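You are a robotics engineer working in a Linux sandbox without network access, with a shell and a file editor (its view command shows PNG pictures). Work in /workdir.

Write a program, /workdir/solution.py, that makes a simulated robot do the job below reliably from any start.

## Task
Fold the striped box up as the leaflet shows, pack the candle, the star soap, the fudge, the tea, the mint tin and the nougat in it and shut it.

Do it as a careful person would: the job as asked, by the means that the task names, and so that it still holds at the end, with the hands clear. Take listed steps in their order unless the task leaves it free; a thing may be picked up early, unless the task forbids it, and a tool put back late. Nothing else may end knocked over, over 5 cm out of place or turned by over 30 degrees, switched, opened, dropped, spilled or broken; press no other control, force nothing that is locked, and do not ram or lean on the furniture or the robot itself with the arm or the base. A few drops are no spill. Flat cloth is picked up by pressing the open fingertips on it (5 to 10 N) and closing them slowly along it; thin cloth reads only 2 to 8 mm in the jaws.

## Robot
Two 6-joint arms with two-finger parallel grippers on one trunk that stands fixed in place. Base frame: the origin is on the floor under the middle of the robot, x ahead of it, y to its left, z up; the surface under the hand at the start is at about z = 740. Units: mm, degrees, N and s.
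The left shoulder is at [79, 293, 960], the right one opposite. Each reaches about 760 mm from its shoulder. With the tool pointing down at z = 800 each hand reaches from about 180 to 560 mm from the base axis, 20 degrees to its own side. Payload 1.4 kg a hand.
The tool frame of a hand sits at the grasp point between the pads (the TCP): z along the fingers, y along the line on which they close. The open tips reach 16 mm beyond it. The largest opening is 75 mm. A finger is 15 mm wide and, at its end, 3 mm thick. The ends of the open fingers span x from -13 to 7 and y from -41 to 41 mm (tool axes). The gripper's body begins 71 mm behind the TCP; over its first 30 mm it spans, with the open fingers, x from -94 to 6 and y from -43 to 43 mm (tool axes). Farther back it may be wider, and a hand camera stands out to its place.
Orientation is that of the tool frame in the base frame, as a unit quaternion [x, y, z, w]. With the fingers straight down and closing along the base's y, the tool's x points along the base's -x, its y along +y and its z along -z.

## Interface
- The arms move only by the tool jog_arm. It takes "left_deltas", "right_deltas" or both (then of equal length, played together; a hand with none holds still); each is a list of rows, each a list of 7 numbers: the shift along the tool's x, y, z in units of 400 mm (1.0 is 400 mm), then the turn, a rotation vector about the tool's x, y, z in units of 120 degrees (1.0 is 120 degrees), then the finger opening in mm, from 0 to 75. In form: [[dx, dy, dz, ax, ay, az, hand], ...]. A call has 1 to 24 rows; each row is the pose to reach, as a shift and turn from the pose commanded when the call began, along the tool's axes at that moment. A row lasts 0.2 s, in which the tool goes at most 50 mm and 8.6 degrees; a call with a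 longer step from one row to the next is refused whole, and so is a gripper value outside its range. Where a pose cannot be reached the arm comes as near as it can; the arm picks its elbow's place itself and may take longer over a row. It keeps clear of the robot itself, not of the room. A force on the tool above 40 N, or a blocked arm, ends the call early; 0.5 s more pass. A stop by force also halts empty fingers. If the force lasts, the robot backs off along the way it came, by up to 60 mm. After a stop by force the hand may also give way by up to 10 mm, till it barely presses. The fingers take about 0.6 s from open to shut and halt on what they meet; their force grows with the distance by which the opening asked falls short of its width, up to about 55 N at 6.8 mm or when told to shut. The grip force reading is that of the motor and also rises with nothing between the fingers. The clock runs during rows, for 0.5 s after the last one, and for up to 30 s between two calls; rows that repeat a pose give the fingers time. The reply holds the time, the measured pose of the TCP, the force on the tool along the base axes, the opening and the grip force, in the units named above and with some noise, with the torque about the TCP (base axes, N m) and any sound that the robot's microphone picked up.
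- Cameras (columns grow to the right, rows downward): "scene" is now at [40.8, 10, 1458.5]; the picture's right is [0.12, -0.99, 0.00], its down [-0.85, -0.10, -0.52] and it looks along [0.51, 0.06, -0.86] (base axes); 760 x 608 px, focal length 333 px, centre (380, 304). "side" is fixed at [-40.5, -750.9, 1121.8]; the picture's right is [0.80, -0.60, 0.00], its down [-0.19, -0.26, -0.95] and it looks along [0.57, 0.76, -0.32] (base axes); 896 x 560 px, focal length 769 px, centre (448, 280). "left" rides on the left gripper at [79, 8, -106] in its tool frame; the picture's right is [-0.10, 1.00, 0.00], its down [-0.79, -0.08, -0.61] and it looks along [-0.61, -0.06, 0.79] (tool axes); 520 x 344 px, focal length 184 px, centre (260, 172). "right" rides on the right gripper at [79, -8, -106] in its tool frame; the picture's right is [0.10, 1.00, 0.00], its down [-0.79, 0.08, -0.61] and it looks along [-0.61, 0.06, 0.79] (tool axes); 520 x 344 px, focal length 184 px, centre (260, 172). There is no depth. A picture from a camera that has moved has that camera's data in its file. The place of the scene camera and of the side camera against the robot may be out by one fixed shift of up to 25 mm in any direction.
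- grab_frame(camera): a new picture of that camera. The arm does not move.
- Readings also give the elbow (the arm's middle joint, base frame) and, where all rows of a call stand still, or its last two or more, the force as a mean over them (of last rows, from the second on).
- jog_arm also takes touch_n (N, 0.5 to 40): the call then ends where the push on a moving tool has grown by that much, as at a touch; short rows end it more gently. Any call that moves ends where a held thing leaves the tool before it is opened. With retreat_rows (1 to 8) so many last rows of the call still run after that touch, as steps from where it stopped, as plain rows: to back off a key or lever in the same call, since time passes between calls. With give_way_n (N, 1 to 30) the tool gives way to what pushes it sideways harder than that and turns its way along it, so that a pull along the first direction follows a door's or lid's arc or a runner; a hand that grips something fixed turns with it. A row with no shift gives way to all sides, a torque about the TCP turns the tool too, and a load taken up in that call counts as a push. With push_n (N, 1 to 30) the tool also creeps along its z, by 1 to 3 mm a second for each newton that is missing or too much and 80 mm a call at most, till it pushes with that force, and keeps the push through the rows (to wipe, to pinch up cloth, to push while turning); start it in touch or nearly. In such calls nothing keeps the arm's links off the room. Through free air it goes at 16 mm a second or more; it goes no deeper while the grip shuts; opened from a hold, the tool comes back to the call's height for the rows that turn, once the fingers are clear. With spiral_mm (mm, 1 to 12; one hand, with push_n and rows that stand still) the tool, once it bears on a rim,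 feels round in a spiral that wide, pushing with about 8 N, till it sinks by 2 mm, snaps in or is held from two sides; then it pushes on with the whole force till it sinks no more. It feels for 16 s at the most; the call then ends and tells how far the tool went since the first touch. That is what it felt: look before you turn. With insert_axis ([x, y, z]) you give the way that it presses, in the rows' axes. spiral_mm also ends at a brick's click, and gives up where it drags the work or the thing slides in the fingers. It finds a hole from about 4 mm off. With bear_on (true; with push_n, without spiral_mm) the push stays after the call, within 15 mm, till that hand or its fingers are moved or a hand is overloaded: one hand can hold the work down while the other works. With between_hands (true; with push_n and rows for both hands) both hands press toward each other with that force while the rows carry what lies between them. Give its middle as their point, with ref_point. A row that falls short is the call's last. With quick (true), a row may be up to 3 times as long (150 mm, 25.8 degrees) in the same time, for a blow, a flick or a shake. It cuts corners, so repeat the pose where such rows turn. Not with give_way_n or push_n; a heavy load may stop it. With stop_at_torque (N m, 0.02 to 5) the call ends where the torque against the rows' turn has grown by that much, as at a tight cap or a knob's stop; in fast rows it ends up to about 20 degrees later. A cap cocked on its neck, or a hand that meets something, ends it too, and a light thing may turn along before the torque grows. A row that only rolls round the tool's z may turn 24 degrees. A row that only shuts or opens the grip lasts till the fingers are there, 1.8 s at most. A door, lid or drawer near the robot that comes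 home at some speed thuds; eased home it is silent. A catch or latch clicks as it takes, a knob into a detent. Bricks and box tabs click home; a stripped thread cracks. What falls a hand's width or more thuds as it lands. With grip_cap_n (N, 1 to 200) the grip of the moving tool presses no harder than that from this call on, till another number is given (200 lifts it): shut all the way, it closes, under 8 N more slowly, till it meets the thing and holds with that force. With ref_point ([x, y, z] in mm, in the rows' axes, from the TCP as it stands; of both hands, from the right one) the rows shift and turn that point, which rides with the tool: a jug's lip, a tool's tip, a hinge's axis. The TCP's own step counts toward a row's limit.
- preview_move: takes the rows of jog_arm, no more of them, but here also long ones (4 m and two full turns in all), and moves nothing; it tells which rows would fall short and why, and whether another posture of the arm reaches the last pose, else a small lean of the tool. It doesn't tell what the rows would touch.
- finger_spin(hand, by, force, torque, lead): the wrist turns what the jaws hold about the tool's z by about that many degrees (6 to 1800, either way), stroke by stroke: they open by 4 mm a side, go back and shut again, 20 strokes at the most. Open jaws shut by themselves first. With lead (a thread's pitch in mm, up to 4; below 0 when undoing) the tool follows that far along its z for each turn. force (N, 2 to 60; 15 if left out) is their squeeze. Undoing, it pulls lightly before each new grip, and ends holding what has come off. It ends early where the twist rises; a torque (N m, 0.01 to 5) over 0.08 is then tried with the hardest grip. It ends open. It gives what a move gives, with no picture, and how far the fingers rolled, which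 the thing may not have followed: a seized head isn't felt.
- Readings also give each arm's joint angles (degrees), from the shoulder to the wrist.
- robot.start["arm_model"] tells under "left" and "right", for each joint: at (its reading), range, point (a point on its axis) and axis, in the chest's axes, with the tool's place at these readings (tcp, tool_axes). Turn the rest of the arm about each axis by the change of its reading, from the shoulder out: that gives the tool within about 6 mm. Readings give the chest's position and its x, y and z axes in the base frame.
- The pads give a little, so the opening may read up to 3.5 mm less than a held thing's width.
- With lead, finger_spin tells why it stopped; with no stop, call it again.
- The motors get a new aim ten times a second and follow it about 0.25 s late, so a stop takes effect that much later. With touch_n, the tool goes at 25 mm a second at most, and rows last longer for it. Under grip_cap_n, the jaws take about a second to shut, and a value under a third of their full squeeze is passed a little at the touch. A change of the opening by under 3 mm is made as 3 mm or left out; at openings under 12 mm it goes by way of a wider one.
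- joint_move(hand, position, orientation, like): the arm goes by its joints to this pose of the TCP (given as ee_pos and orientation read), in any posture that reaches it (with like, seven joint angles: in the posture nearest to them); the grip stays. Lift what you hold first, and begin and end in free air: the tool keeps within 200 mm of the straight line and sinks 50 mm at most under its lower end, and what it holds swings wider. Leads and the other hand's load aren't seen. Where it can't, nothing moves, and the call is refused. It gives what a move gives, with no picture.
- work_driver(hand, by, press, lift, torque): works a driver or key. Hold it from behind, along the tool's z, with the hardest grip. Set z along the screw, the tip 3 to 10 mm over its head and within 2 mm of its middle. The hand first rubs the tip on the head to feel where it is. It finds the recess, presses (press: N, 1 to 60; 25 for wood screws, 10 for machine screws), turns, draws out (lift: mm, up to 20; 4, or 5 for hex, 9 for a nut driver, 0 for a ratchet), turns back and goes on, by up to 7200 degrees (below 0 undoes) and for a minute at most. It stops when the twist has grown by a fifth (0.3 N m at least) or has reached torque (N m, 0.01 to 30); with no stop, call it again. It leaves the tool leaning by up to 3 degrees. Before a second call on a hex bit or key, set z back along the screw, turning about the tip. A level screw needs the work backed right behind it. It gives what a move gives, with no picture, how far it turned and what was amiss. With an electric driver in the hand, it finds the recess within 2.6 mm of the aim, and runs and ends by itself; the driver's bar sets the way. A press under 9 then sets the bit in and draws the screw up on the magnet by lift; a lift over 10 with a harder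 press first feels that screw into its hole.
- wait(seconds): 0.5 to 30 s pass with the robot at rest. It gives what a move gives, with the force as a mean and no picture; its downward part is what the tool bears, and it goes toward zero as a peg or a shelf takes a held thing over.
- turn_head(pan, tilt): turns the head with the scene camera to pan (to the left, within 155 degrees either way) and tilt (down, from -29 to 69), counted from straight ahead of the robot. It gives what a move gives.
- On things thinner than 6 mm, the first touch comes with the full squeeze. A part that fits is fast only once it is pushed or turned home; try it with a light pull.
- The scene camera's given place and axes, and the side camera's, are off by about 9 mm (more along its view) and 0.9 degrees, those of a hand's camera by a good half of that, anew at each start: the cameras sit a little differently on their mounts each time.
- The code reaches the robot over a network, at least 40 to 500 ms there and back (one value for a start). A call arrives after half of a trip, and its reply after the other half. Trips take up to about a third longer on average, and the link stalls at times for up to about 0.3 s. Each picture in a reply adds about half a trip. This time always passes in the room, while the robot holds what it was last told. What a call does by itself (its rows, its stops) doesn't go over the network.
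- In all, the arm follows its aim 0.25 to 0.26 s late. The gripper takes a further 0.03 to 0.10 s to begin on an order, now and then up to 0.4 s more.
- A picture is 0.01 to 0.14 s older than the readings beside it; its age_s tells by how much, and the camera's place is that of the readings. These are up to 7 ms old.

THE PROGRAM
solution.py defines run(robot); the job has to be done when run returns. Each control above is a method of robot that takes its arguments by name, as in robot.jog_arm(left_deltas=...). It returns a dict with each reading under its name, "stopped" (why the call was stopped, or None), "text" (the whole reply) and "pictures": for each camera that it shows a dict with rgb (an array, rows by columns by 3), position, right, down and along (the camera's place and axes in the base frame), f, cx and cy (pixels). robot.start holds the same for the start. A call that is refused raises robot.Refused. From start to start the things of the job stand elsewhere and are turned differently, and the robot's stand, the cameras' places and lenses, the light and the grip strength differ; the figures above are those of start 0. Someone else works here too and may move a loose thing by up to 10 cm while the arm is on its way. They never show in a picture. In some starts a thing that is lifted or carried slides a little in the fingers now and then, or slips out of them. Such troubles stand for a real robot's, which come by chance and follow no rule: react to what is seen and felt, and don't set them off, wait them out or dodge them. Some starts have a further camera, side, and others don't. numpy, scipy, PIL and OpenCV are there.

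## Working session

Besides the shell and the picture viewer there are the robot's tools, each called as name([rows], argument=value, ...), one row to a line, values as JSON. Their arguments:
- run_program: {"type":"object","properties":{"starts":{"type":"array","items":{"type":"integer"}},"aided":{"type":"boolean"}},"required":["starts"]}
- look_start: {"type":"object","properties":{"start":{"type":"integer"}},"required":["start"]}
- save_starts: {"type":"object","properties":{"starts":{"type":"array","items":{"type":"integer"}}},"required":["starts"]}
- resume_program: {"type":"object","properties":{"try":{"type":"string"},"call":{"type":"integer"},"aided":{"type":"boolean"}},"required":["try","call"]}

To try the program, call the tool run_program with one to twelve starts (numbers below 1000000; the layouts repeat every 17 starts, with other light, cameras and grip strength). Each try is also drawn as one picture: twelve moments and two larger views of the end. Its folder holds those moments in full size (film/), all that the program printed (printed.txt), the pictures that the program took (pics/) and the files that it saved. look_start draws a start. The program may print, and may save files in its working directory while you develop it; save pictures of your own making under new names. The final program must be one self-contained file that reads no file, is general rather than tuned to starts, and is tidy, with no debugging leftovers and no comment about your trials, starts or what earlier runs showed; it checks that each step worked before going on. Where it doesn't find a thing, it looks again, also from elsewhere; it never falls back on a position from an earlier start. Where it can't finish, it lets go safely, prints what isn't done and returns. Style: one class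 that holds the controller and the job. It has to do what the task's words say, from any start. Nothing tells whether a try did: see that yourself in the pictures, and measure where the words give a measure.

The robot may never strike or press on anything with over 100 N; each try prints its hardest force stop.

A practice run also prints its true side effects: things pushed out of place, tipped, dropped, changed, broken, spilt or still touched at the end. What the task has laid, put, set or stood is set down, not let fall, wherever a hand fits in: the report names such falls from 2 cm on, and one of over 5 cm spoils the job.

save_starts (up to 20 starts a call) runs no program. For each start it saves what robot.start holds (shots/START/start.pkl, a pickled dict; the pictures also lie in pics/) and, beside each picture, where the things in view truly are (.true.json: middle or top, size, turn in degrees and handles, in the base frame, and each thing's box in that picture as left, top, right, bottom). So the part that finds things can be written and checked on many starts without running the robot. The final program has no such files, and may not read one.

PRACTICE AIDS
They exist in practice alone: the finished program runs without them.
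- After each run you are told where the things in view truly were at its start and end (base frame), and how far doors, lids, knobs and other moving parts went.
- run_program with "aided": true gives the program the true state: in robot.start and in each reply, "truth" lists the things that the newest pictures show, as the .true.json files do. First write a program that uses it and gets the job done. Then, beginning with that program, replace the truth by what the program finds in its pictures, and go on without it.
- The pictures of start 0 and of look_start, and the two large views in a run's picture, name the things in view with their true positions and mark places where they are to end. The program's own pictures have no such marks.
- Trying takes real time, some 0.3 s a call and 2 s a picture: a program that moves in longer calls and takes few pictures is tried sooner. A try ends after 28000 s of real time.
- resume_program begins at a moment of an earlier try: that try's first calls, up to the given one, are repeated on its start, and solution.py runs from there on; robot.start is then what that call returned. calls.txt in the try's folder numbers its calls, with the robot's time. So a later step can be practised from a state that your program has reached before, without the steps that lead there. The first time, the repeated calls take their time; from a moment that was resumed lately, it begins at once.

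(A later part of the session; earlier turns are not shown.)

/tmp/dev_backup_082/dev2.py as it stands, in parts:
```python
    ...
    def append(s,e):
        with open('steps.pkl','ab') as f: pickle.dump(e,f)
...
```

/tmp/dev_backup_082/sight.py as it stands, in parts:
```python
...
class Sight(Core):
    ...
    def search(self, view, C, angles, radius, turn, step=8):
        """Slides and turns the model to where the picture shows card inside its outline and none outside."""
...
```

```bash
cd /workdir/dev; cat setup.py
```

```text
from sight import *
from itertools import product
from scipy.ndimage import distance_transform_edt
from scipy.sparse import coo_matrix
from scipy.sparse.csgraph import dijkstra
from scipy.spatial import KDTree

# Balls that fill a hand, and where each hand waits.
BALLS = np.array([(-5, 0, 8, 13), (-12, 0, -30, 24), (-26, 0, -72, 39), (-59, 0, -80, 49), (80, 0, -120, 26),
                  (35, 0, -128, 12), (-48, 0, -130, 36)], float)
PARKED = {"left": (280, 280, 980), "right": (250, -520, 980)}
# The chart of the table.
MAP_CORNER, MAP_SIZE, MAP_CELL = np.array([0, -800]), (900, 1500), 3
# In the frame of the box: the middle of the blank, the points that it stands on, and which way its ends lie.
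MIDDLE = np.array([0.0, 60.0, 0.0])
FEET = [(u, v, 0) for u in (-65, 65) for v in (-60, 60)]
SIGN = {"near": 1, "far": -1, "front": -1, "back": 1}


def towards(degrees):
    return np.array([cos(degrees), sin(degrees), 0])


def wrap(degrees):
    return (degrees + 180) % 360 - 180


def stance(camera, lean=0, way=0):
    """Fingers down with the camera at a heading, then leaned so that the fingers point towards another heading."""
    return rot(towards(way - 90), lean) @ aim(-UP, towards(camera))


def tipped(degrees):
    """Tips the box forward over the foot of its front wall."""
    return about([0, -70.25, 0], U, degrees)


def cheapest_ways(toll, start, spacing):
    """For each cell of a grid of tolls: the least cost of getting there from the start, and the cell before it."""
    cells, links = np.arange(toll.size).reshape(toll.shape), []
    for step in list(product((-1, 0, 1), repeat=3))[:13]:
        a, b = (cells[tuple(slice(max(way * k, 0), n + min(way * k, 0)) for k, n in zip(step, toll.shape))].ravel() for way in (1, -1))
        links.append((np.linalg.norm(np.multiply(step, spacing)) * (toll.flat[a] + toll.flat[b]) / 2, a, b))
    costs, a, b = map(np.concatenate, zip(*links))
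    return dijkstra(coo_matrix((costs, (a, b)), (toll.size,) * 2), False, start, True)


class Setup(Sight):
    def __init__(self, robot):
        super().__init__(robot)
        self.free = self.clear = np.full((1, 1), 999.0)
        self.edge = self.board = None
        self.allowance = 0
        self.treats = {}

    # Free moves

    def hull(self, h, q, width=40):
        """The middles of the balls that outline an arm at these joint angles."""
        C, joints, axes = self.chain(h, q)
        link = lambda j, x, z: pose(joints[..., j, :], np.stack([x, cross(z, x), z], -1))
        neck, forearm = (link(j, axes[..., j, :], unit(joints[..., j, :] - joints[..., j - 1, :])) for j in (4, 3))
        links = C, C @ pose(V * width / 2), C @ pose(-V * width / 2), neck, forearm
        return np.concatenate([apply(T, np.array(balls)[:, :3]) for T, balls in zip(links, HULL)], -2)

    def body_gap(self, points, radii=0):
        """How far the nearest of the points, or of balls round them, is from the robot's base plate and shoulders."""
        plate = np.linalg.norm(np.maximum(points[..., ::2] - (164, 868), 0), axis=-1)
        axis = self.arm["left"]["base"] + UP * np.minimum(points[..., 2:] - 960, 17)
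        shoulder = np.linalg.norm(abs(points) - axis, axis=-1) - 65
        return (np.minimum(plate, shoulder) - radii).min(-1)

    def reachable(self, h, T, margin=3, width=75):
        """Whether a hand can take a pose, and press if it is on the table, clear of the robot and the leaflet."""
        C, q = self.command(h, T, -20 * UP * (apply(T, TIP)[..., 2:] < TABLE + 5))
        balls = self.hull(h, q, width)
        mast = np.linalg.norm(apply(C, self.arm[h]["wrist"])[..., :2], axis=-1)
        room = self.room(balls - 0.5 * (balls[..., 2:] - TABLE) * U, self.clear, HULL_RADII)
        free = (self.body_gap(balls, HULL_RADII) > margin + 2 + self.caution["body"]) & (mast > 180)
        return (self.margin(h, q) > margin) & free & (room > margin - 3)

    def gap(self, left, right, widths=(40, 40)):
        """The room between the arms with the hands at these poses: as they truly stand, and as the robot reckons."""
        gaps = []
        for joints, margin in (self.solve, 3), (lambda h, T: self.command(h, T)[1], 5):
            a, b = (self.hull(h, joints(h, T), width) for h, T, width in zip(HANDS, (left, right), widths))
            squares = dot(a, a) + np.swapaxes(dot(b, b), -1, -2) - 2 * a @ np.swapaxes(b, -1, -2)
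            gaps.append((np.sqrt(abs(squares)) - HULL_RADII[:, None] - HULL_RADII).min((-1, -2)) - margin)
        return np.minimum(*gaps) - self.caution["other arm"]

    def gap_at(self, h, T, width=0):
        """The room between the arms if one hand goes to a pose, and opens this far."""
        hands, widths = {**self.goal, h: T}, {**self.grip, h: max(self.grip[h], width)}
        return self.gap(*map(hands.get, HANDS), [*map(widths.get, HANDS)])

    def card_cloud(self):
        return KDTree(np.zeros((1, 3)) if self.box is None else apply(self.box, self.card_points((1, 0.7, 0.4))))

    def leeway(self, h, T, card, width=0):
        """How far a hand at this pose is from the card and from the other arm."""
        radii = BALLS[:, 3] + (BALLS[:, 2] > -30) * max(self.grip[h], width) * 0.3
        return np.minimum((card.query(apply(T, BALLS[:, :3]))[0] - radii).min(-1), self.gap_at(h, T, width))

    def swing(self, h, T, grip=None, rest=1):
        """Takes a hand to a true pose by its joints, bending the way till it goes round the box and the other arm."""
        card, width = self.card_cloud(), grip or 0
        ends = [(apply(end, TIP), self.leeway(h, end, card, width) - 3) for end in (self.goal[h], T)]
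        floor = min(TABLE + 65, ends[0][0][2] - 10, ends[1][0][2] - 10)
        chance, share = np.random.default_rng(0), np.linspace(0, 1, 31)[:, None]
        trials = np.linspace(self.solve(h, self.goal[h]), self.solve(h, T), 31)[None]
        for spread in np.tile((4, 9, 20), 14):
            paths = self.chain(h, trials)[0]
            tips = apply(paths, TIP)
            wanted = np.min([least + 0.2 * np.linalg.norm(tips - end, axis=-1) for end, least in ends], 0).clip(max=20)
            lack = np.max([wanted - self.leeway(h, paths, card, width), floor - tips[..., 2], 40 * ~self.reachable(h, paths, 1, max(self.grip[h], width))], 0)[:, 1:-1]
            strides = abs(np.diff(trials, axis=1)).max(-1)
            best = (np.square(lack).sum(1) + 0.1 * np.square(strides).sum(1)).argmin()
            if lack[best].max() < 2:
                break
            bumps = np.sin(np.pi * share ** chance.uniform(0.45, 1, (12, 1, 1)))
            trials = trials[best] + np.r_[[0 * share], bumps, bumps[:, ::-1]] * chance.normal(0, spread, (25, 1, 6))
        if lack[best].max() > 2: self.say("tight swing", h, -lack[best].max(), ends[0][1], ends[1][1])
        stops = np.nonzero(np.diff(np.r_[0, np.cumsum(strides[best]) // 6][:-1]))[0] + 1
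        self.move(h, [*paths[best, stops], T], grip, step=47, turn=8.3, rest=rest)

    def rise(self, h, height, **options):
        lift = TABLE + height - apply(self.goal[h], TIP)[2]
        if lift > 1:
            self.move(h, pose(UP * lift) @ self.goal[h], **options)

    def park(self, h):
        if np.linalg.norm(self.goal[h][:3, 3] - PARKED[h]) > 60:
            self.rise(h, 85)
            self.swing(h, pose(PARKED[h], DOWN), rest=0)

    def clear_hands(self):
        for h in HANDS:
            self.park(h)

    def go(self, h, path, **options):
        """A move in the frame of the box."""
        return self.move(h, [self.box @ T for T in ([path] if isinstance(path, np.ndarray) else path)], **options)

    def here(self, h):
        return inv(self.box) @ self.goal[h]

    def tip(self, h):
        return apply(self.hand(h), TIP)

    def approach(self, h, T, height=85, grip=None):
        """Brings a hand high over a pose that is given in the frame of the box."""
        self.rise(h, height)
        self.swing(h, self.box @ pose(UP * max(height - apply(T, TIP)[2], 0)) @ T, grip=grip)

    def press(self, h, T, force, **options):
        """Sets the fingertips down with a force, correcting the height by how far the hand really sinks."""
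        self.move(h, T, step=15)
        for _ in range(9):
            self.move(h, T, force=-UP * force, rest=1, **options)
            gap = max(self.tip(h)[2] - apply(T, TIP)[2] + 0.15 * force, (self.force(h)[2] - force - 7) / 2.3)
            if abs(gap) < 1.2:
                break
            T = pose(UP * gap) @ T
        return T

    def hold_down(self, h, T, force, height=85):
        self.approach(h, T, height, grip=0)
        return self.press(h, self.box @ T, force)

    def let_up(self, h, height=85):
        self.move(h, [self.hand(h), pose(UP * 8) @ self.hand(h)], force=[self.load[h] * UP, 0 * UP])
        self.rise(h, height)

    def withdraw(self, h, height=85):
        """After a stop: draws the hand back along its fingers while it opens, and takes it up."""
        self.move(h, self.goal[h] @ pose([0, 0, -30]), grip=[min(self.grip[h] + 20, 75)], step=6, grip_cap_n=200)
        self.rise(h, height)

    def back_off(self, h):
        """Takes a hand a little way up, to where it has most room."""
        shifts = 45 * unit([(x, y, 1) for x, y in product((0, -1, 1, -3, 3), repeat=2)])
        ends = pose(shifts) @ self.goal[h]
        room = np.minimum(self.gap_at(h, ends), 30) + 20 * self.reachable(h, ends, 0, self.grip[h])
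        self.move(h, ends[(room + 0.2 * shifts[:, 2]).argmax()])

    def grasp(self, name, spot, fingers, camera, angles=(), tilt=0):
        """The pose that pinches a panel at a spot; spot and directions are those of the flat blank."""
        T = frames({**self.angles, **dict(angles)})[name]
        return T @ place([*spot, 0], rot("z", tilt) @ aim(fingers, camera), (-3.5, 0, 16))

    def pinch(self, h, T, height=85, opening=40, force=25):
        """Brings the open fingers down along themselves over a panel, and shuts them on it."""
        before = T @ pose([0, 0, -30])
        self.approach(h, before, height, grip=opening)
        self.go(h, [before, T], step=15, rest=1)
        self.go(h, T, grip=0, rest=4, grip_cap_n=force)
        self.rep("pinched", h)
        self.check_card(h)

    def check_card(self, h):
        if not 0.4 < self.state[h + "_width"] < 9 or self.state[h + "_grasp_force"] < 4:
            raise Trouble(f"the {h} hand has no hold on the card")

    def release(self, h, height=85, opening=20):
        self.move(h, self.goal[h], grip=opening, rest=2, grip_cap_n=200)
        self.move(h, self.goal[h] @ pose([0, 0, -30]), step=15)
        self.rise(h, height, rest=1)

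    # Finding the box

    def survey(self):
        """With both arms out of the way, finds the flat blank and charts the table."""
        self.clear_hands()
        for pan, tilt in (-10, 60), (-25, 55), (10, 55):
            if abs(np.subtract(self.state["head pan, tilt"], (pan, tilt))).max() > 2:
                self.call("turn_head", pan=pan, tilt=tilt)
            view = self.look("scene")
            fit = self.find_card(view)
            if fit:
                self.box = level(self.camera(view) @ inv(fit["C"]))
                self.stands.append(self.box)
                self.note_sighting(view, fit)
                self.chart(view)
                return view
        raise Trouble("the flat box wasn't found")

    def holds_front(self):
        _, v, z = apply(self.here("left"), TIP)
        return 3 < self.state["left_width"] < 12 and abs(v + 67) < 25 and z < 50

    def locate(self, h, free=None, loose=12, states=(), least=0.6):
        """Updates the box's place, and the free angles, from a picture; states are further guesses at the angles."""
        view = self.look(h)
        C = inv(self.box) @ self.camera(view)
        pivot = apply(inv(self.box), self.tip(h)) * [1, 1, 0] if h in HANDS else np.zeros(3)
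        flat = self.box[2, 2] > 0.99
        spread = (loose, loose, 1, 0.3, 0.3, loose / 4) if flat else (loose,) * 3 + (loose / 3,) * 3
        asked, free = free or {}, {name: 3 for name, angle in self.angles.items() if abs(angle) > 4} | (free or {})
        states = states or [{name: self.angles[name] + way * doubt} for name, doubt in asked.items() if doubt > 7 for way in (-1, 1)]
        guesses = [self.angles] + [self.angles | state for state in states]
        fits = [self.fit(view, C, angles, spread, free, pivot, (22, 14, 9, 6, 4, 3, 3)) for angles in guesses]
        for enough, radius, turn in (0.85, 48, 9), (0.72, 128, 30):
            if flat and not self.holds_front() and max(fit["share"] * (fit["count"] > 24) for fit in fits) < enough:
                farther = [self.fit(view, self.search(view, C, angles, radius, turn), angles, spread, free, pivot) for angles in guesses]
                fits += [fit for fit in farther if fit["share"] > (0.78 if h in HANDS else 0.6)]
        fit = max(fits, key=lambda fit: fit["count"] * fit["share"] ** 2 + 3 * (fit["guess"] is self.angles))
        moved = C @ inv(fit["C"])
        self.say("  see", h, f"{fit['share']:.2f}", fit["count"], apply(moved, pivot) - pivot, f"{heading(moved[:3, 0]):.1f}",
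                 *(f"{self.short(k)} {self.angles[k]:.0f}>{fit['angles'][k]:.0f}~{fit['sigma'][k]:.0f}({self.tang().get(k, 999):.0f})" for k in asked))
        if fit["share"] < least or fit["count"] < 25:
            return None
        self.box = level(self.box @ moved) if flat else self.box @ moved
        self.angles = {name: fit["angles" if fit["sigma"].get(name, 0) < 5 else "guess"][name] for name in self.angles}
        return fit

    def calibrate(self, posts):
        """Looks at the flat blank from several hand poses; the arms' readings are some degrees off until then."""
        for _ in range(3):
            kept, tips, errors = len(self.sightings), len(self.tips), self.errors
            for h, x, y, z, *turn in posts:
                T = place([x, y, TABLE + z], stance(*turn))
                if self.reachable(h, T):
                    self.sight_from(h, T)
            before = self.box
            self.survey()
            self.say("calibrated", len(self.sightings) - kept - 1, "of", len(posts), (inv(before) @ self.box)[:2, 3], self.errors[:6], self.errors[12:18])
            if steps(before, self.box, 12, 3) == 1:
                return
            del self.sightings[kept:-1], self.tips[tips:]
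            self.adopt(errors)
            self.adjust()
        raise Trouble("the flat box doesn't lie still")

    def sight_from(self, h, T):
        self.park(HANDS[h == "left"])
        self.swing(h, T, grip=75, rest=2)
        view = self.look(h)
        known = any(seen["camera"] == h for seen, *_ in self.sightings)
        C = self.search(view, inv(self.box) @ self.camera(view), {}, 48 if known else 96, 6 if known else 12)
        fit = self.fit(view, C, {}, (30, 30, 20, 5, 5, 5), reaches=(20, 14, 9, 6, 4, 3, 3))
        if fit["share"] > 0.8 and fit["count"] > 50:
            self.note_fingertips(view)
            self.note_sighting(view, fit)
            self.adjust()

    def find_box(self, states=()):
        """With both arms out of the way, finds the box again, and its angles near one of these states."""
        self.clear_hands()
        names = [name for state in states for name in state]
        fit = self.locate("scene", dict.fromkeys(names, 15), 15, states)
        if not fit or fit["share"] < 0.72:
            view = self.look("scene")
            if elsewhere := self.find_card(view):
                self.box = level(self.camera(view) @ inv(elsewhere["C"]))
                fit = self.locate("scene", dict.fromkeys(names, 15), 15, states)
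        if fit and not names:
            return
        card = self.card_cloud()
        views = [place([u, v, z], stance(camera, lean, 90)) for z, lean in ((130, 0), (140, 25), (190, 0))
                 for camera in (0, 60, -60, 130, -130) for u, v in ((30, 0), (90, 60), (-30, 60), (30, -90))]
        views = [T for T in views if self.leeway("right", self.box @ T, card, 75) > 35 and self.way("right", [[T]])]
        if views:
            self.approach("right", max(views, key=lambda T: self.shown(T, states or [{}])), grip=75)
            doubts = {name: 2 + 1.5 * fit["sigma"][name] if fit else 15 for name in names}
            doubtful = [state for state in states if min(map(doubts.get, state)) > 9]
            fit = self.locate("right", doubts, 12, doubtful) or fit
        if not fit:
            raise Trouble("the box wasn't found")

    def shown(self, T, states):
        """How much of the outline the right hand's camera sees from a pose; the states' panels count most."""
        seen = [self.silhouette(self.optics["right"], T @ self.mount["right"], self.angles | state) for state in states]
        return sum((np.isin(names, list(state)) + 0.1) @ (pixels[:, 1] < 200)
                   for state, (names, _, pixels, *_) in zip(states, seen))

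    def find_again(self, states=()):
        if any(abs(angle) > 10 for angle in self.angles.values()):
            self.find_box(states)
        else:
            self.survey()

    # Room on the table

    def chart(self, view):
        """Maps the table's front edge, and the distance from all that is on it (free) or all but the board (clear)."""
        chroma, lit = (self.from_above(view, image, MAP_CORNER, MAP_SIZE, scale=MAP_CELL) for image in (view["chroma"], self.beside_arms(view)))
        table = opened((np.linalg.norm(chroma, axis=2) < 0.06) & (lit > 0.5), 1)
        card, board = np.zeros_like(table), np.zeros_like(table)
        for *_, outline in PANELS.values():
            cv2.fillPoly(card, [self.cells(apply(self.box, np.c_[outline, np.zeros(len(outline))]))[:, ::-1]], 1)
        taken = ((table == 0) & (cv2.dilate(card, disc(4)) == 0) & (lit > 0.5)).astype(np.uint8)
        wood = (chroma[..., 0] - chroma[..., 1] > 0.2) & (lit > 0.5)
        columns = np.arange(*self.cells([(0, -600), (0, 400)])[:, 1])
        first = table.argmax(0)[columns]
        bare = (first > 0) & (cv2.dilate(card, disc(7))[first, columns] == 0)
        self.edge = MAP_CORNER[0] + MAP_CELL * np.percentile(first[bare], 20)
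        for mask in taken, wood:
            mask[:self.cells([(self.edge + 12, 0)])[0, 0]] = 0
        self.board = self.find_board(wood)
        cv2.fillPoly(board, [self.cells(self.board)[:, ::-1]], 1)
        taken = closed(opened(taken, 2), 4) & (1 - cv2.dilate(board, disc(9)))
        self.free, self.clear = (MAP_CELL * np.float32(distance_transform_edt(1 - mask) - distance_transform_edt(mask)) for mask in (taken | board, taken))

    def beside_arms(self, view):
        """Where a picture is lit and shows neither arm."""
        C, lit = self.camera(view), view["lit"].copy()
        for h in HANDS:
            joints = self.chain(h, view["joints"][h])[1]
            for point in np.linspace(joints[:-1], joints[1:], 12).reshape(-1, 3):
                radius = 75 * view["f"] / max((point - C[:3, 3]) @ C[:3, 2], 100)
                cv2.circle(lit, project(view, C, point).astype(int), int(radius), 0, -1)
        return lit

    @staticmethod
    def find_board(wood):
        """The corners of the board that the treats lie on."""
        boxes = [cv2.minAreaRect(outline) for outline in outlines(closed(opened(wood, 1), 3))]
        if not boxes:
            raise Trouble("the board wasn't found")
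        best = min(boxes, key=lambda box: np.linalg.norm(np.sort(box[1]) * MAP_CELL - (145, 245)))
        return MAP_CORNER + MAP_CELL * cv2.boxPoints(best)[:, ::-1]

    @staticmethod
    def cells(points):
        return np.round((np.asarray(points)[..., :2] - MAP_CORNER) / MAP_CELL).astype(np.int32)

    def room(self, points, chart, radii=0):
        """How far the nearest of the points, or of balls round them, is from what a chart shows."""
        cells = np.clip(self.cells(points), 0, np.array(chart.shape) - 1)
        return (chart[cells[..., 0], cells[..., 1]] - radii).min(-1) + self.allowance

    def card_points(self, shares=(1,)):
        """Points of the box as it is folded now, at these shares of the way from each panel's middle to its rim."""
        names, points = RIM[0][::3], RIM[1][::3]
        middle = lambda name: np.r_[np.mean(PANELS[name][3], 0), 0]
        return np.concatenate([apply(T, share * points[names == name] + (1 - share) * middle(name))
                               for name, T in frames(self.angles).items() for share in shares if name in names])

    def box_room(self, stands):
        """How far the box is from other things and from the robot at these stands, which are all tipped alike.

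        Its high parts pass over the board; its flat ones under the robot's base plate, till the lid is to be lifted."""
        points = self.card_points()
        height, rooms = apply(stands[0], points)[:, 2] - TABLE, []
        raised = (height > 15) | (self.angles["near back ear"] > 45)
        for part in np.array_split(stands, len(stands) // 2000 + 1):
            moved = apply(part, points)
            room = np.minimum(self.room(moved[:, height < 38], self.free), self.room(moved, self.clear))
            rooms.append(np.minimum(room, self.body_gap(moved[:, raised] + 4 * U)) if raised.any() else room)
        return np.concatenate(rooms)

    # Moving the box

    def choose(self, stands, h, paths, beside=None, margin=2):
        """For each stand of the box, the first of these ways that a hand can go, beside the other at a pose; or -1."""
        choice = np.full(len(stands), -1)
        for i, path in enumerate(paths):
            heights = [apply(T, TIP)[2] for T in (path[0], path[-1])]
            above = [pose(UP * (85 - z)) @ T if z < 70 else T @ pose([0, 0, -40]) for T, z in zip((path[0], path[-1]), heights)]
            good = np.nonzero(choice < 0)[0]
            for T in path[::-3] + path[:1] + above:
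                good = good[self.reachable(h, stands[good] @ T, margin)]
                if beside is not None:
                    good = good[self.gap(*(stands[good] @ (T if hand == h else beside) for hand in HANDS)) > margin - 2]
            choice[good] = i
        return choice

    def way(self, h, paths, beside=None):
        """The first of these ways, given in the frame of the box, that the hand can go now; or None."""
        choice, = self.choose(self.box[None], h, paths, beside)
        return None if choice < 0 else paths[choice]

    def ways_here(self, needs, pads):
        """One way for each need, if the box stands well for them all; else None."""
        if apply(self.box, pads)[:, 0].min() > self.edge and self.box_room(self.box[None])[0] > 1:
            found = [self.way(*need) for need in needs]
            return None if any(path is None for path in found) else found

    def route(self, needs, pads, hold, turn=180, tilt=0, wish=None):
        """Stands that take the box, in a hand's hold and clear of other things, to a good place for the needs."""
        middle, yaws = apply(self.box, MIDDLE), heading(self.box[:3, 0]) + np.arange(-turn, turn + 1, 10)
        counts = [np.arange(min(low - at, 0) // 10 - 1, max(high - at, 0) // 10 + 2) for at, low, high in zip(middle, (250, -420), (550, -30))]
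        spots = np.stack(np.meshgrid(middle[0] + 10 * counts[0], middle[1] + 10 * counts[1], TABLE, indexing="ij"), -1)
        grid = pose(spots, np.array([rot("z", yaw) for yaw in yaws])) @ pose(-MIDDLE) @ tipped(tilt)
        shape, stands = grid.shape[:3], grid.reshape(-1, 4, 4)
        start = np.ravel_multi_index((*(int(-count[0]) for count in counts), turn // 10), shape)
        room, places = self.box_room(stands), apply(stands, MIDDLE)
        held = room > min(room[start], 0) - 10
        held[held] = self.choose(stands[held], *hold) >= 0
        toll = 1 + 2 * np.maximum(10 - room, 0) + 60 * ~held + np.maximum(self.edge + 30 - places[:, 0], 0)
        cost, before = cheapest_ways(toll.reshape(shape), start, (10, 10, 20))
        good = held & (room > 4) & (apply(stands, pads)[..., 0].min(1) > self.edge + 3)
        for need in needs:
            good[good] = self.choose(stands[good], *need, margin=3) >= 0
        if not good.any():
            raise Cramped("there is no place for the box where the hands can work on it")
        slack = distance_transform_edt(good.reshape(shape), (10, 10, 15)).ravel()
        cost += 14 * np.maximum(25 - slack, 0) + abs(wrap(atan(stands[:, 1, 0], stands[:, 0, 0]) - 180))
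        if wish is not None:
            cost += 3 * np.linalg.norm(places[:, :2] - wish, axis=1)
        cost[start] += 100
        cells = [np.where(good, cost, np.inf).argmin()]
        while cells[0] != start:
            cells.insert(0, before[cells[0]])
        self.say("route", middle[:2], yaws[turn // 10], places[cells[-1], :2], heading(stands[cells[-1], :3, 0]), "n", good.sum(), "slack", slack[cells[-1]], "toll", toll[cells].max(), len(cells))
        return stands[cells]

    def side_holds(self, coming=None):
        """The right hand's holds on the sides that are up, and on one that is about to be."""
        ends = [end for end in ("near", "far") if self.angles[end + " side"] > 50 or end == coming]
        return [[self.grasp(end + " side", (SIGN[end] * 126, 0), -SIGN[end] * U, camera * V, {end + " side": max(self.angles[end + " side"], 60) + lead})]
                for lead in (0, 12, 24) for end in ends for camera in (1, -1)]

    def bring(self, needs, pads=(), wish=None):
        """Sees to it that the box stands where the hands can go their ways, and returns one way for each need.

        A need is a hand with ways to choose from; pads are points of the box that have to be over the table."""
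        pads = np.array([*FEET, *pads])
        for count in range(7):
            settled = count > 2 or wish is None or np.linalg.norm(apply(self.box, MIDDLE)[:2] - wish) < 25
            if settled and (found := self.ways_here(needs, pads)):
                return found
            holds = self.side_holds()
            if not holds:
                wish = self.slide(needs, pads, wish, min(18 + 4 * count, 26))
            elif self.angles["front"] < 20 and self.choose(self.box[None], "right", holds, margin=3)[0] < 0:
                self.slide([("right", holds)], FEET)
            else:
                self.carry(holds, self.route(needs, pads, ("right", holds)))
        raise Trouble("the box couldn't be brought to its place")

    def longest_hold(self, holds, stands):
        """The right hand's hold that takes the box farthest along these stands, and the stands that it does for."""
        counts = [np.r_[self.choose(stands, "right", [hold], margin=0), -1].argmin() for hold in holds]
        if max(counts) < min(len(stands), 2):
            raise Trouble("the box is out of reach")
        return holds[np.argmax(counts)][0], stands[:max(counts)]

    def slide(self, needs, pads, wish=None, most=18):
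        """Slides the blank with a fingertip, harder where the board lies on its edge, and returns where it is bound."""
        reach = heading(self.box[:3, 3] - self.arm["right"]["base"]) - heading(self.box[:3, 0])
        holds = [[place([*spot, CARD], stance(reach + camera, lean, reach))] for lean in (0, 15, 28, 40)
                 for spot in ((0, 50), (50, 50), (-50, 50), (0, 150), (0, -40)) for camera in (180, 90, 270)
                 if apply(self.box, [*spot, 0])[0] > self.edge + 30]
        route = self.route(needs, pads, ("right", holds), 0, 0, wish)
        T, stands = self.longest_hold(holds, route)
        outline = self.board.astype(np.float32)
        under = max(cv2.pointPolygonTest(outline, tuple(point[:2]), True) for point in apply(self.box, self.card_points())) > -6
        force = most if under else 14
        self.park("left")
        if under:
            self.pin_board()
        T = inv(self.box) @ self.hold_down("right", T, force, 60)
        for i in range(1, len(stands), 3):
            pull = force * (0.4 * unit(stands[i, :3, 3] - stands[i - 1, :3, 3]) - UP)
            self.move("right", stands[i:i + 3] @ T, force=[pull] * len(stands[i:i + 3]), rest=1)
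            self.rep("sliding")
            T = pose(UP * np.clip((self.force("right")[2] - force) / 4, -1, 3)) @ T
        self.let_up("right", 60)
        if under:
            self.let_up("left")
        self.find_again()
        return apply(route[-1], MIDDLE)[:2]

    def pin_board(self):
        """Holds the board down between two treats, at the end that is farthest from the blank under its edge."""
        self.park("right")
        known, middle = self.note_treats("scene"), self.board.mean(0)
        end = max((self.board + np.roll(self.board, 1, 0)) / 2, key=lambda end: np.linalg.norm(end - middle) + 0.1 * np.linalg.norm(end - self.box[:2, 3]))
        along = heading(end - middle)
        spot = np.r_[end, TABLE + BOARD] - 24 * towards(along)
        outward = heading(spot - self.arm["left"]["base"])
        T = self.way("left", [[inv(self.box) @ place(spot, stance(along + turn, lean, outward), (-3.5, 0, 16))] for lean in (0, 10, 20, 30) for turn in (0, 180)])
        if not T:
            raise Trouble("the board can't be held")
        self.approach("left", T[0], 70, grip=0)
        shifts = [find.foot - known[name].foot for name, find in self.note_treats("left").items() if name in known]
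        self.say("pin", spot, shifts)
        self.press("left", pose(np.median(shifts or [0 * UP], 0) * [1, 1, 0]) @ self.box @ T[0], 10)
        self.rep("pinned", "left")

    def carry(self, holds, stands):
        """Pinches an upright side and takes the box as far along the stands as that one hold allows."""
        T, stands = self.longest_hold(holds, stands)
        self.park("left")
        self.pinch("right", T, opening=50)
        self.move("right", stands @ T, rest=2)
        self.box = stands[-1]
        self.release("right", 100)
        self.locate("right", loose=10)
```

```bash
cd /workdir/dev; cat treats.py pack.py
```

```text
from setup import *
from collections import namedtuple

# Width between the fingers, height, coloured area of the top, corners (0: round), place in the box,
# and the bounds of its colour and its least brightness, both relative to the table's.
Treat = namedtuple("Treat", "width height area corners slot low high light")
TREATS = {"candle": Treat(37, 20, 750, 0, (-43, 28), (0.9, -0.3), (9, 9), 0.2),
          "star soap": Treat(26, 18, 980, 5, (43, 28), (0.08, -9), (0.43, -0.38), 0.8),
          "fudge": Treat(26, 19, 1220, 2, (0, 31), (0.44, -9), (0.95, -0.3), 0.2),
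          "tea": Treat(38, 20, 1100, 4, (-43, -24), (-9, -9), (-0.45, -0.2), 0.2),
          "mint tin": Treat(39, 18, 720, 0, (43, -24), (-9, 0.38), (-0.12, 9), 0.2),
          "nougat": Treat(24, 18, 1050, 2, (0, -26), (0.3, 0.13), (0.9, 9), 0.2)}
# Where a treat stands, and the heading on which the fingers close on it.
Find = namedtuple("Find", "foot across")


def treat_hold(name, foot, camera, lean, tilt=0):
    """The pose that holds a treat standing at a point, the star by two notches; the hand leans to its camera's side."""
    grip = foot + 13 * UP + 10 * (TREATS[name].corners == 5) * towards(camera)
    return place(grip, rot(towards(camera), tilt) @ stance(camera, lean, camera + 180), (-2, 0, 9))


from lid import *
from functools import partial


def swung(*names, **others):
    """States with one of these panels at an angle from flat to upright."""
    return [others | {name: angle} for name in names for angle in (0, 30, 60, 85)]


class Pack(Lid):
    # Treats

    def in_box(self, point):
        return (abs(apply(inv(self.box), point)[:2]) < (88, 68)).all()

    def ground(self, point):
        """The height of what a treat stands on at this place."""
        on_board = cv2.pointPolygonTest(self.board.astype(np.float32), tuple(map(float, point[:2])), False) > 0
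        return TABLE + (CARD if self.in_box(point) else BOARD if on_board else 0)

    def spot(self, view, name):
        """Where a picture shows a treat, by the colour and size of its top; or None."""
        treat, C, rgb = TREATS[name], self.camera(view), blur(view["rgb"], 0.7)
        tint, bright = self.tint[view["camera"]]
        colour, light = np.log(rgb[..., ::2] / rgb[..., 1:2]) - tint, rgb.max(2)
        mask = ((colour > treat.low) & (colour < treat.high)).all(2) & (light > treat.light * bright)
        count, labels, stats, _ = cv2.connectedComponentsWithStats(cv2.dilate(mask.astype(np.uint8), disc(1)))
        best = 0.55, None
        for label in np.nonzero(stats[1:, 4] > 50)[0] + 1:
            blob = mask & (labels == label)
            top = blob & (light > 0.75 * np.percentile(light[blob], 75))
            outline = max(outlines(closed(top, 2)), key=len)[:, 0]
            sight, z = rays(view, C, outline), TABLE + BOARD
            if sight[:, 2].max() > -0.2 or outline.min() < 2 or (outline > 2 * view["centre"] - 2).any():
                continue
            for _ in range(2):
                points = C[:3, 3] + sight * (z + treat.height - C[2, 3]) / sight[:, 2:]
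                z = self.ground(points.mean(0))
            hull = cv2.convexHull(points[:, :2].astype(np.float32))
            shape = cv2.moments(hull)
            miss = abs(np.log(shape["m00"] / treat.area + 1e-9))
            middle = np.array([shape["m10"], shape["m01"]]) / max(shape["m00"], 1)
            away = min(np.linalg.norm(middle - centre) for centre in (self.board.mean(0), self.box[:2, 3]))
            if miss < best[0] and away < 260:
                if treat.corners == 5:
                    across = np.angle((((points[:, :2] - middle) @ (1, 1j)) ** 5).sum(), deg=True) / 5 + 90
                else:
                    _, (a, b), turn = cv2.minAreaRect(hull)
                    across = turn + 90 * (a > b)
                best = miss, Find(np.r_[middle, z], across)
        return best[1]

    def note_treats(self, camera, names=TREATS):
        """Takes a picture, and keeps and returns the places of those treats that it shows."""
        view = self.look(camera)
        found = {name: find for name in names if (find := self.spot(view, name))}
        self.treats.update(found)
        return found

    def unpacked(self):
        return [name for name in TREATS if name not in self.treats or not self.in_box(self.treats[name].foot)]

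    def seek(self, name):
        """Looks for a treat from the head, and then with the left hand from above the board and the box."""
        self.park("left")
        if name in self.note_treats("scene"):
            return
        for middle in self.board.mean(0), self.box[:2, 3]:
            outward = heading(middle - self.arm["left"]["base"][:2])
            for turn in 180, 110, 250:
                T = place([*middle, TABLE + 150] - 60 * towards(outward), stance(outward + turn, 20, outward))
                if self.reachable("left", T):
                    self.swing("left", T, grip=75)
                    if self.note_treats("left", [name]):
                        return
        raise Trouble(f"the {name} wasn't found")

    def drop_way(self, name, lean, tilt=0):
        """From above down into a treat's place in the box; or into the roomiest one, if another treat lies there."""
        packed = KDTree([1000 * V] + [apply(inv(self.box), find.foot) for other, find in self.treats.items() if other != name and self.in_box(find.foot)])
        slots = [np.r_[treat.slot, CARD + 0.5] for treat in (TREATS[name], *TREATS.values())]
        T = treat_hold(name, max(slots, key=lambda slot: min(packed.query(slot)[0], 34)), 270, lean, tilt)
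        return [pose(UP * 68) @ T, T]

    def treat_ways(self, name):
        """How the left hand takes a treat where it lies, and how it sets it down in the box."""
        foot, across = self.treats[name]
        homeward = heading(self.arm["left"]["base"] - foot)
        headings = across + 90 + np.arange(0, 360, 360 / (TREATS[name].corners or 24))
        others = KDTree([0 * UP] + [find.foot for other, find in self.treats.items() if other != name])
        for spare, tilt, lean in product((32, 0), (0, 10, -10, 20, -20), (20, 26, 32, 38, 43)):
            put = self.drop_way(name, lean, tilt)
            for camera in sorted(headings, key=lambda camera: abs(wrap(camera - homeward + 25))):
                T = treat_hold(name, foot, camera, lean, tilt)
                take = [pose(UP * 25) @ T @ pose([0, 0, -50]), pose(UP * 25) @ T, T]
                room = others.query(apply(T, [TIP + 33 * V, TIP - 33 * V]))[0].min()
                if room > spare and all(self.reachable("left", P) for P in take + [self.box @ P for P in put]):
                    return take, put
        raise Trouble(f"the {name} is out of reach")

    def check_treat(self, name):
        if abs(self.state["left_width"] - TREATS[name].width) > 8:
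            raise Trouble(f"the {name} isn't between the fingers")

    def fetch(self, name):
        take, put = self.treat_ways(name)
        for _ in range(4):
            self.swing("left", take[0], grip=62)
            if name not in self.note_treats("left", self.unpacked()):
                raise Trouble(f"the {name} isn't where it was")
            take, put = self.treat_ways(name)
            if steps(self.goal["left"], take[0], 15, 20) == 1:
                break
        self.locate("scene", {"back": 6}, 6)
        self.move("left", take, step=15, rest=1)
        self.move("left", take[-1], grip=0, rest=6, grip_cap_n=15)
        self.rep("gripped " + name, "left")
        self.check_treat(name)
        self.carrying = True
        self.move("left", take[1::-1], step=20)
        self.swing("left", self.box @ put[0])
        self.go("left", put[1], step=12, rest=1)
        self.rep("put", "left")
        self.check_treat(name)
        self.carrying, self.treats[name] = False, Find(self.tip("left"), 0)
        self.go("left", put[1], grip=self.state["left_width"] + 8, rest=2, grip_cap_n=200)
        self.go("left", put[0], step=20, rest=1)
        self.note_treats("left", [name])
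        self.lies(name)

    def pack(self, name):
        self.seek(name)
        if name in self.unpacked():
            self.fetch(name)
        if name in self.unpacked():
            raise Trouble(f"the {name} isn't in the box")

    def pack_strays(self):
        """Makes sure that no treat lies outside the box."""
        self.park("left")
        self.note_treats("scene")
        for name in self.unpacked():
            self.pack(name)

    # The job

    def prepare_work(self):
        """Finds the blank, calibrates on it and slides it to where the right hand can begin."""
        for h in HANDS:
            self.sync(h)
        self.survey()
        self.calibrate(HIGH_POSTS)
        out = U * SIGN[self.first_side()]
        needs = [("right", self.stroke_ways(out * 91, out, (V, -V))), ("right", self.side_holds(self.first_side()))]
        self.bring(needs, [out * 151], (385, -255))
        self.calibrate(LOW_POSTS)

    def let_go(self):
        """Frees both hands, whatever they hold or press on."""
        opening, self.carrying = 12 if self.carrying else 55, False
        for h in sorted(HANDS, key=lambda h: -self.tip(h)[2]):
            with suppress(Trouble, self.robot.Refused):
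                if h == "left" and self.box is not None and self.box[2, 2] < 0.99:
                    self.move(h, level(self.box) @ self.here(h), force=[0 * UP], turn=4)
            with suppress(Trouble, self.robot.Refused):
                if 0.4 < self.state[h + "_width"] < 45:
                    self.move(h, self.hand(h), force=[0 * UP], grip=self.state[h + "_width"] + opening, rest=4, grip_cap_n=200)
                self.goal[h], self.load[h] = self.hand(h), np.zeros(3)
                if self.tip(h)[2] < TABLE + 200:
                    self.move(h, self.goal[h] @ pose([0, 0, -30]), step=12)
            for _ in range(2):
                with suppress(Trouble, self.robot.Refused):
                    self.back_off(h)
        self.box = self.box if self.box is None else level(self.box)

    def attempt(self, step, states, tries=5):
        """Does a step; after trouble it lets go, looks which of these states the box is in, and tries anew."""
        self.caution, self.allowance = dict.fromkeys(self.caution, 0), 0
        for count in range(tries):
            try:
                if count:
                    self.find_again(states)
                step()
                return True
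            except Exception as trouble:
                self.say("TROUBLE", repr(trouble), self.ta(), self.tb())
                print(f"Trouble: {trouble}")
                self.allowance += 7 * isinstance(trouble, Cramped)
                self.let_go()
        return False

    def agenda(self):
        """What is to be done, in order, with the states that each step may leave the box in."""
        yield "prepare the work", self.prepare_work, ()
        yield "raise the sides", self.raise_sides, swung("near side", "far side")
        yield "set the sides upright", self.set_sides, swung("near side", "far side")
        yield "bend the inner wall", self.bend_inner_wall, swung("inner")
        for end in "near", "far":
            states = swung(end + " front ear") + [{end + " side": 65}]
            yield f"fold the {end} front ear", partial(self.fold_front_ear, end), states
        yield "raise the front wall", self.raise_front_wall, FRONT_STATES[:2]
        yield "roll and lock the inner wall", self.close_front, FRONT_STATES
        for end in "far", "near":
            yield f"fold the {end} back ear", partial(self.fold_back_ear, end), swung(end + " back ear")
        yield "raise the back wall", self.raise_back_wall, swung("back")[:3]
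        for end in "near", "far":
            yield f"crease the {end} wing", partial(self.crease_wing, end), swung(end + " wing", back=35)
        yield "crease the flap", self.crease_flap, swung("flap", back=18) + swung("flap", back=35)
        yield "set the box down", self.set_box_down, swung("back")[:2]
        for name in TREATS:
            yield f"pack the {name}", partial(self.pack, name), ()
        yield "check that all is packed", self.pack_strays, ()
        yield "shut the lid", self.shut_lid, LID_STATES
        yield "take the hands away", self.clear_hands, LID_STATES

    def work(self):
        agenda = list(self.agenda())
        for done, (what, step, states) in enumerate(agenda):
            print(f"Next: {what}")
            if not self.attempt(step, states):
                with suppress(Trouble, self.robot.Refused):
                    self.clear_hands()
                print("Not done:", ", ".join(what for what, *_ in agenda[done:]))
                return
        print("The box is folded, packed and shut.")
```

View /workdir/runs/082_start91/pics/007_scene.png

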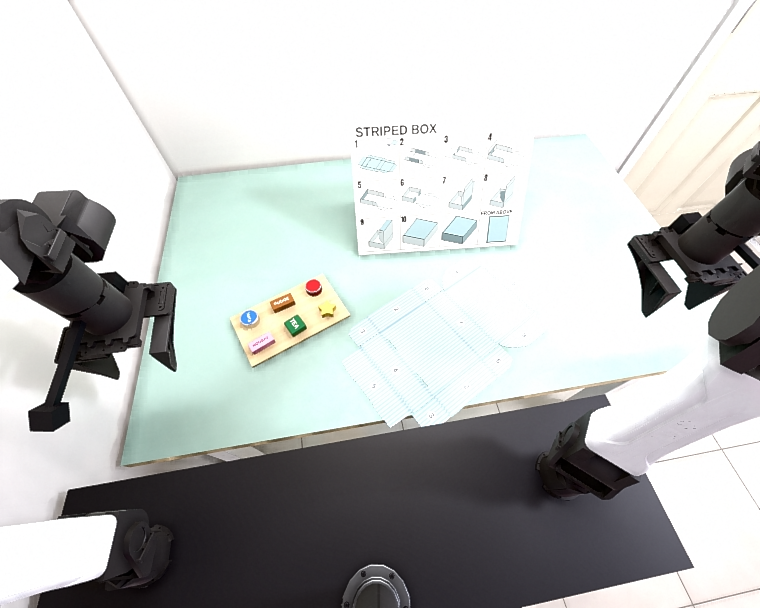

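View /workdir/runs/082_start95/pics/736_scene.png

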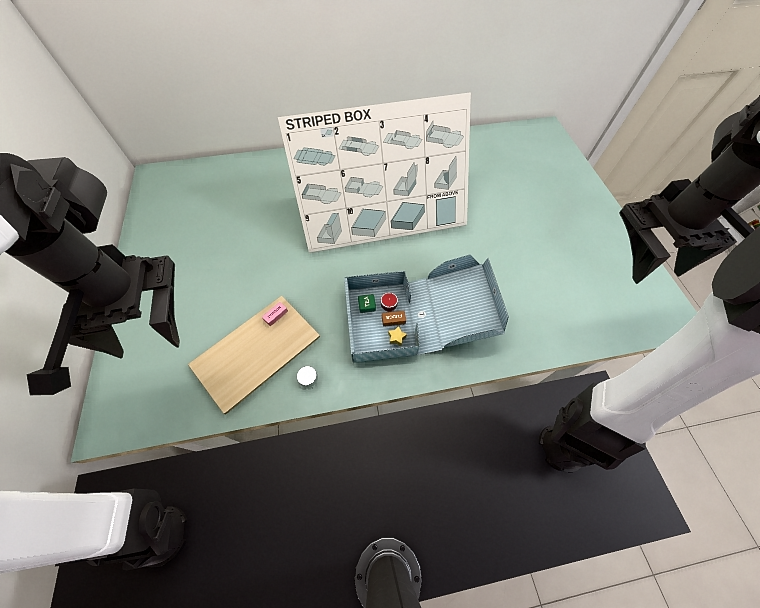

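```bash
cd /workdir; python - <<'EOF_PY'
import cv2, numpy as np
d='runs/082_start91/pics/'
ims=[cv2.imread(d+n) for n in ('000_left.png','000_right.png')]
s=cv2.imread(d+'000_side.png')
a=np.hstack(ims)
s=cv2.resize(s,(1040,650))
cv2.imwrite('v/a.png',np.vstack([a,s]))
im=cv2.imread(d+'007_scene.png')
c=im[230:450,300:640].astype(np.float32)
c2=np.clip((c-200)*255/55,0,255)
cv2.imwrite('v/b.png',cv2.resize(np.vstack([c,c2]),None,fx=3,fy=3,interpolation=cv2.INTER_CUBIC))
for p in [(200,300),(400,200),(380,280),(450,380),(500,310),(520,260),(560,310),(600,330),(560,370),(420,400)]:
    print(p, im[p[1]-3:p[1]+4,p[0]-3:p[0]+4].reshape(-1,3).mean(0)[::-1].round())
EOF_PY
```

```text
(200, 300) [228. 255. 250.]
(400, 200) [249. 250. 250.]
(380, 280) [240. 255. 255.]
(450, 380) [244. 253. 253.]
(500, 310) [255. 255. 255.]
(520, 260) [255. 255. 255.]
(560, 310) [255. 255. 255.]
(600, 330) [255. 255. 255.]
(560, 370) [243. 255. 255.]
(420, 400) [241. 253. 253.][ WARN:0@0.788] global loadsave.cpp:1063 imwrite_ Unsupported depth image for selected encoder is fallbacked to CV_8U.
```

View /workdir/v/a.png

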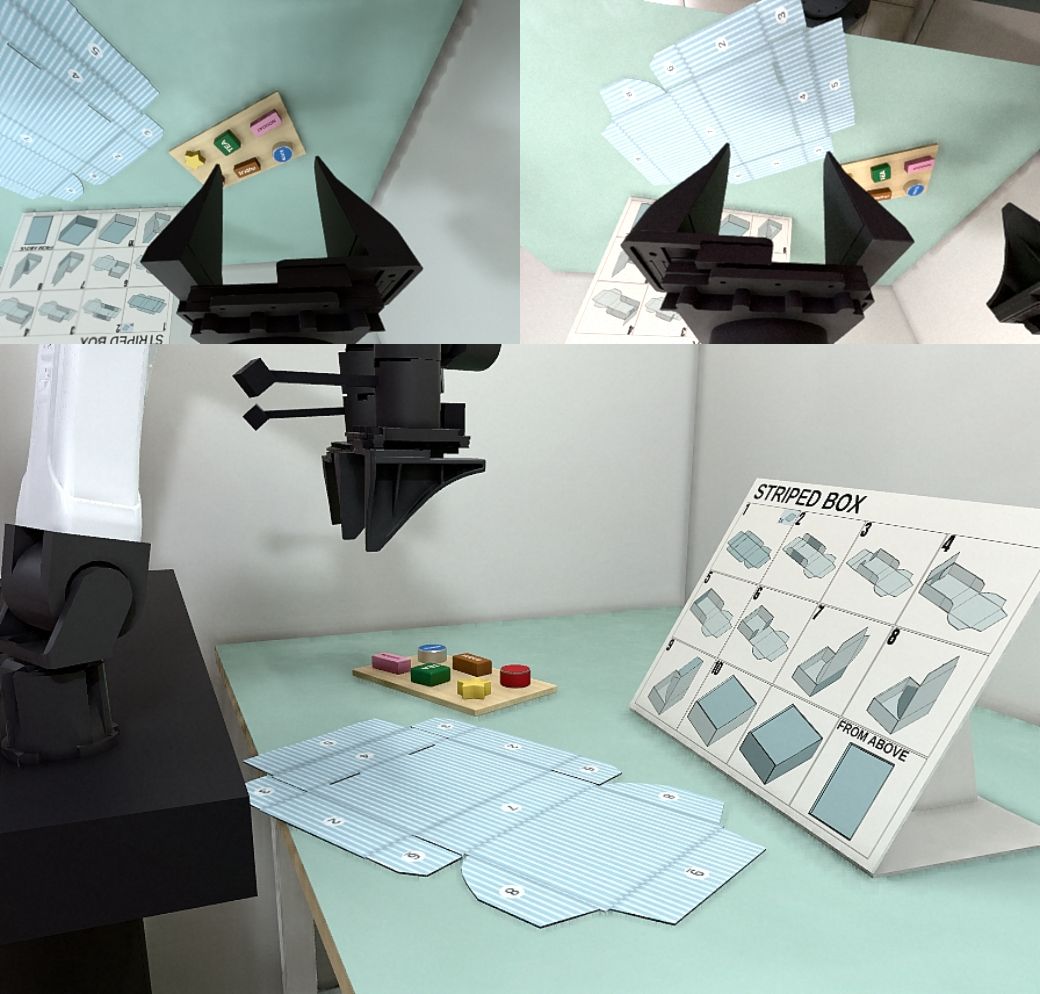

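View /workdir/v/b.png

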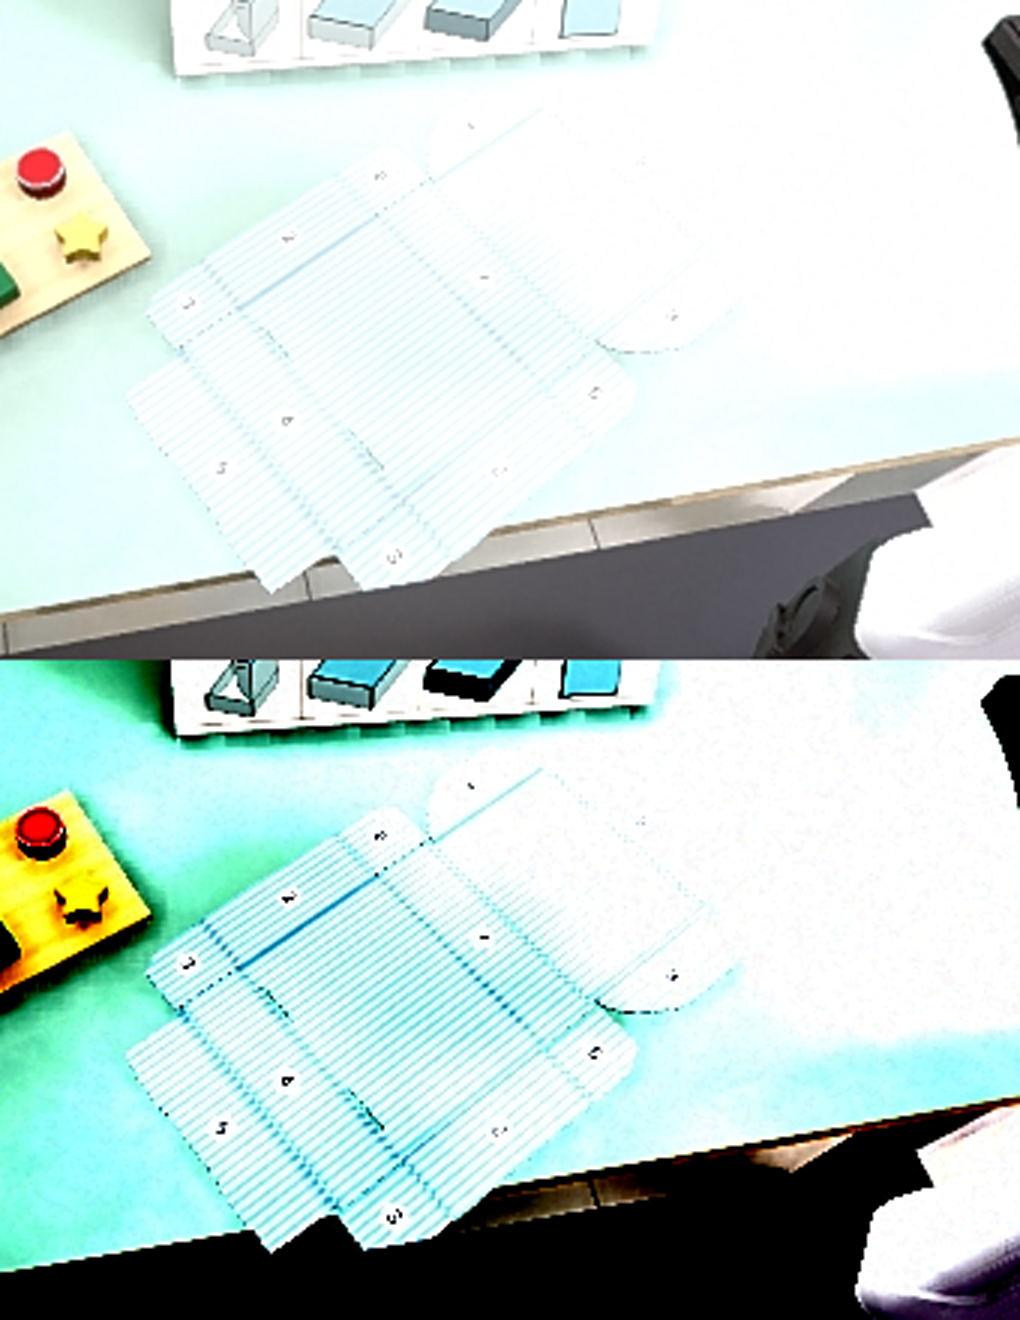

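```bash
cd /workdir; python - <<'EOF_PY'
import cv2, numpy as np, glob, json, os
d='runs/082_start91/pics/'
for n in ('000','007','009','011','021'):
    im=cv2.imread(d+n+'_scene.png'); print(n, im.mean().round(1), (im[...,1]>=254).mean().round(3))
rows=[]
seen=set()
for p in sorted(glob.glob('runs/*_start*/pics/000_scene.png')+glob.glob('shots/*/pics/*scene.png')):
    import re
    m=re.search(r'start(\d+)|shots/(\d+)',p); s=int(m.group(1) or m.group(2))
    if s in seen: continue
    seen.add(s)
    r=[s]
    for cam in ('scene','left','right'):
        im=cv2.imread(p.replace('scene',cam))
        if im is None: r+= [0,0]; continue
        if cam=='scene': im=im[230:400,200:600]
        else: im=im[:150]
        r+=[int(np.median(im[...,1])), round(float((im[...,1]>=253).mean()),2)]
    rows.append(r)
for r in sorted(rows,key=lambda r:-r[1])[:14]: print(r)
print()
for r in sorted(rows,key=lambda r:-max(r[3],r[5]))[:10]: print(r)
print()
for r in sorted(rows,key=lambda r:min(r[1],r[3],r[5]))[:6]: print(r)
print(len(rows))
EOF_PY
ls shots | tr '\n' ' '; df -h /workdir | tail -1
```

```text
000 179.2 0.436
007 190.0 0.501
009 200.8 0.533
011 207.4 0.605
021 189.3 0.496
[91, 253, 0.52, 168, 0.0, 217, 0.09]
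[6, 187, 0.02, 153, 0.0, 183, 0.0]
[57, 187, 0.0, 156, 0.0, 156, 0.0]
[77, 186, 0.0, 159, 0.0, 157, 0.0]
[94, 182, 0.09, 142, 0.0, 158, 0.0]
[44, 179, 0.02, 161, 0.01, 171, 0.0]
[11, 177, 0.0, 151, 0.0, 151, 0.0]
[14, 177, 0.06, 172, 0.02, 175, 0.0]
[79, 177, 0.0, 160, 0.01, 139, 0.0]
[80, 176, 0.02, 171, 0.0, 178, 0.0]
[89, 174, 0.0, 165, 0.01, 152, 0.0]
[28, 172, 0.0, 158, 0.0, 137, 0.0]
[37, 172, 0.0, 152, 0.0, 170, 0.0]
[95, 171, 0.01, 144, 0.0, 161, 0.0]

[67, 164, 0.0, 162, 0.0, 217, 0.26]
[91, 253, 0.52, 168, 0.0, 217, 0.09]
[88, 144, 0.0, 202, 0.12, 172, 0.0]
[43, 157, 0.0, 148, 0.0, 197, 0.09]
[48, 143, 0.0, 164, 0.01, 194, 0.01]
[86, 157, 0.0, 142, 0.0, 192, 0.03]
[16, 152, 0.0, 142, 0.0, 191, 0.0]
[5, 154, 0.05, 187, 0.03, 190, 0.05]
[26, 165, 0.0, 152, 0.0, 189, 0.06]
[15, 145, 0.0, 112, 0.0, 188, 0.03]

[15, 145, 0.0, 112, 0.0, 188, 0.03]
[19, 132, 0.0, 138, 0.0, 114, 0.0]
[78, 165, 0.0, 121, 0.0, 154, 0.0]
[87, 130, 0.0, 151, 0.0, 121, 0.01]
[35, 125, 0.0, 157, 0.0, 153, 0.0]
[46, 154, 0.0, 128, 0.0, 155, 0.0]
77
0 1 10 11 12 13 14 15 16 2 3 4 5 6 7 8 9 /dev/vda        252G   11G   71G  13% /
```

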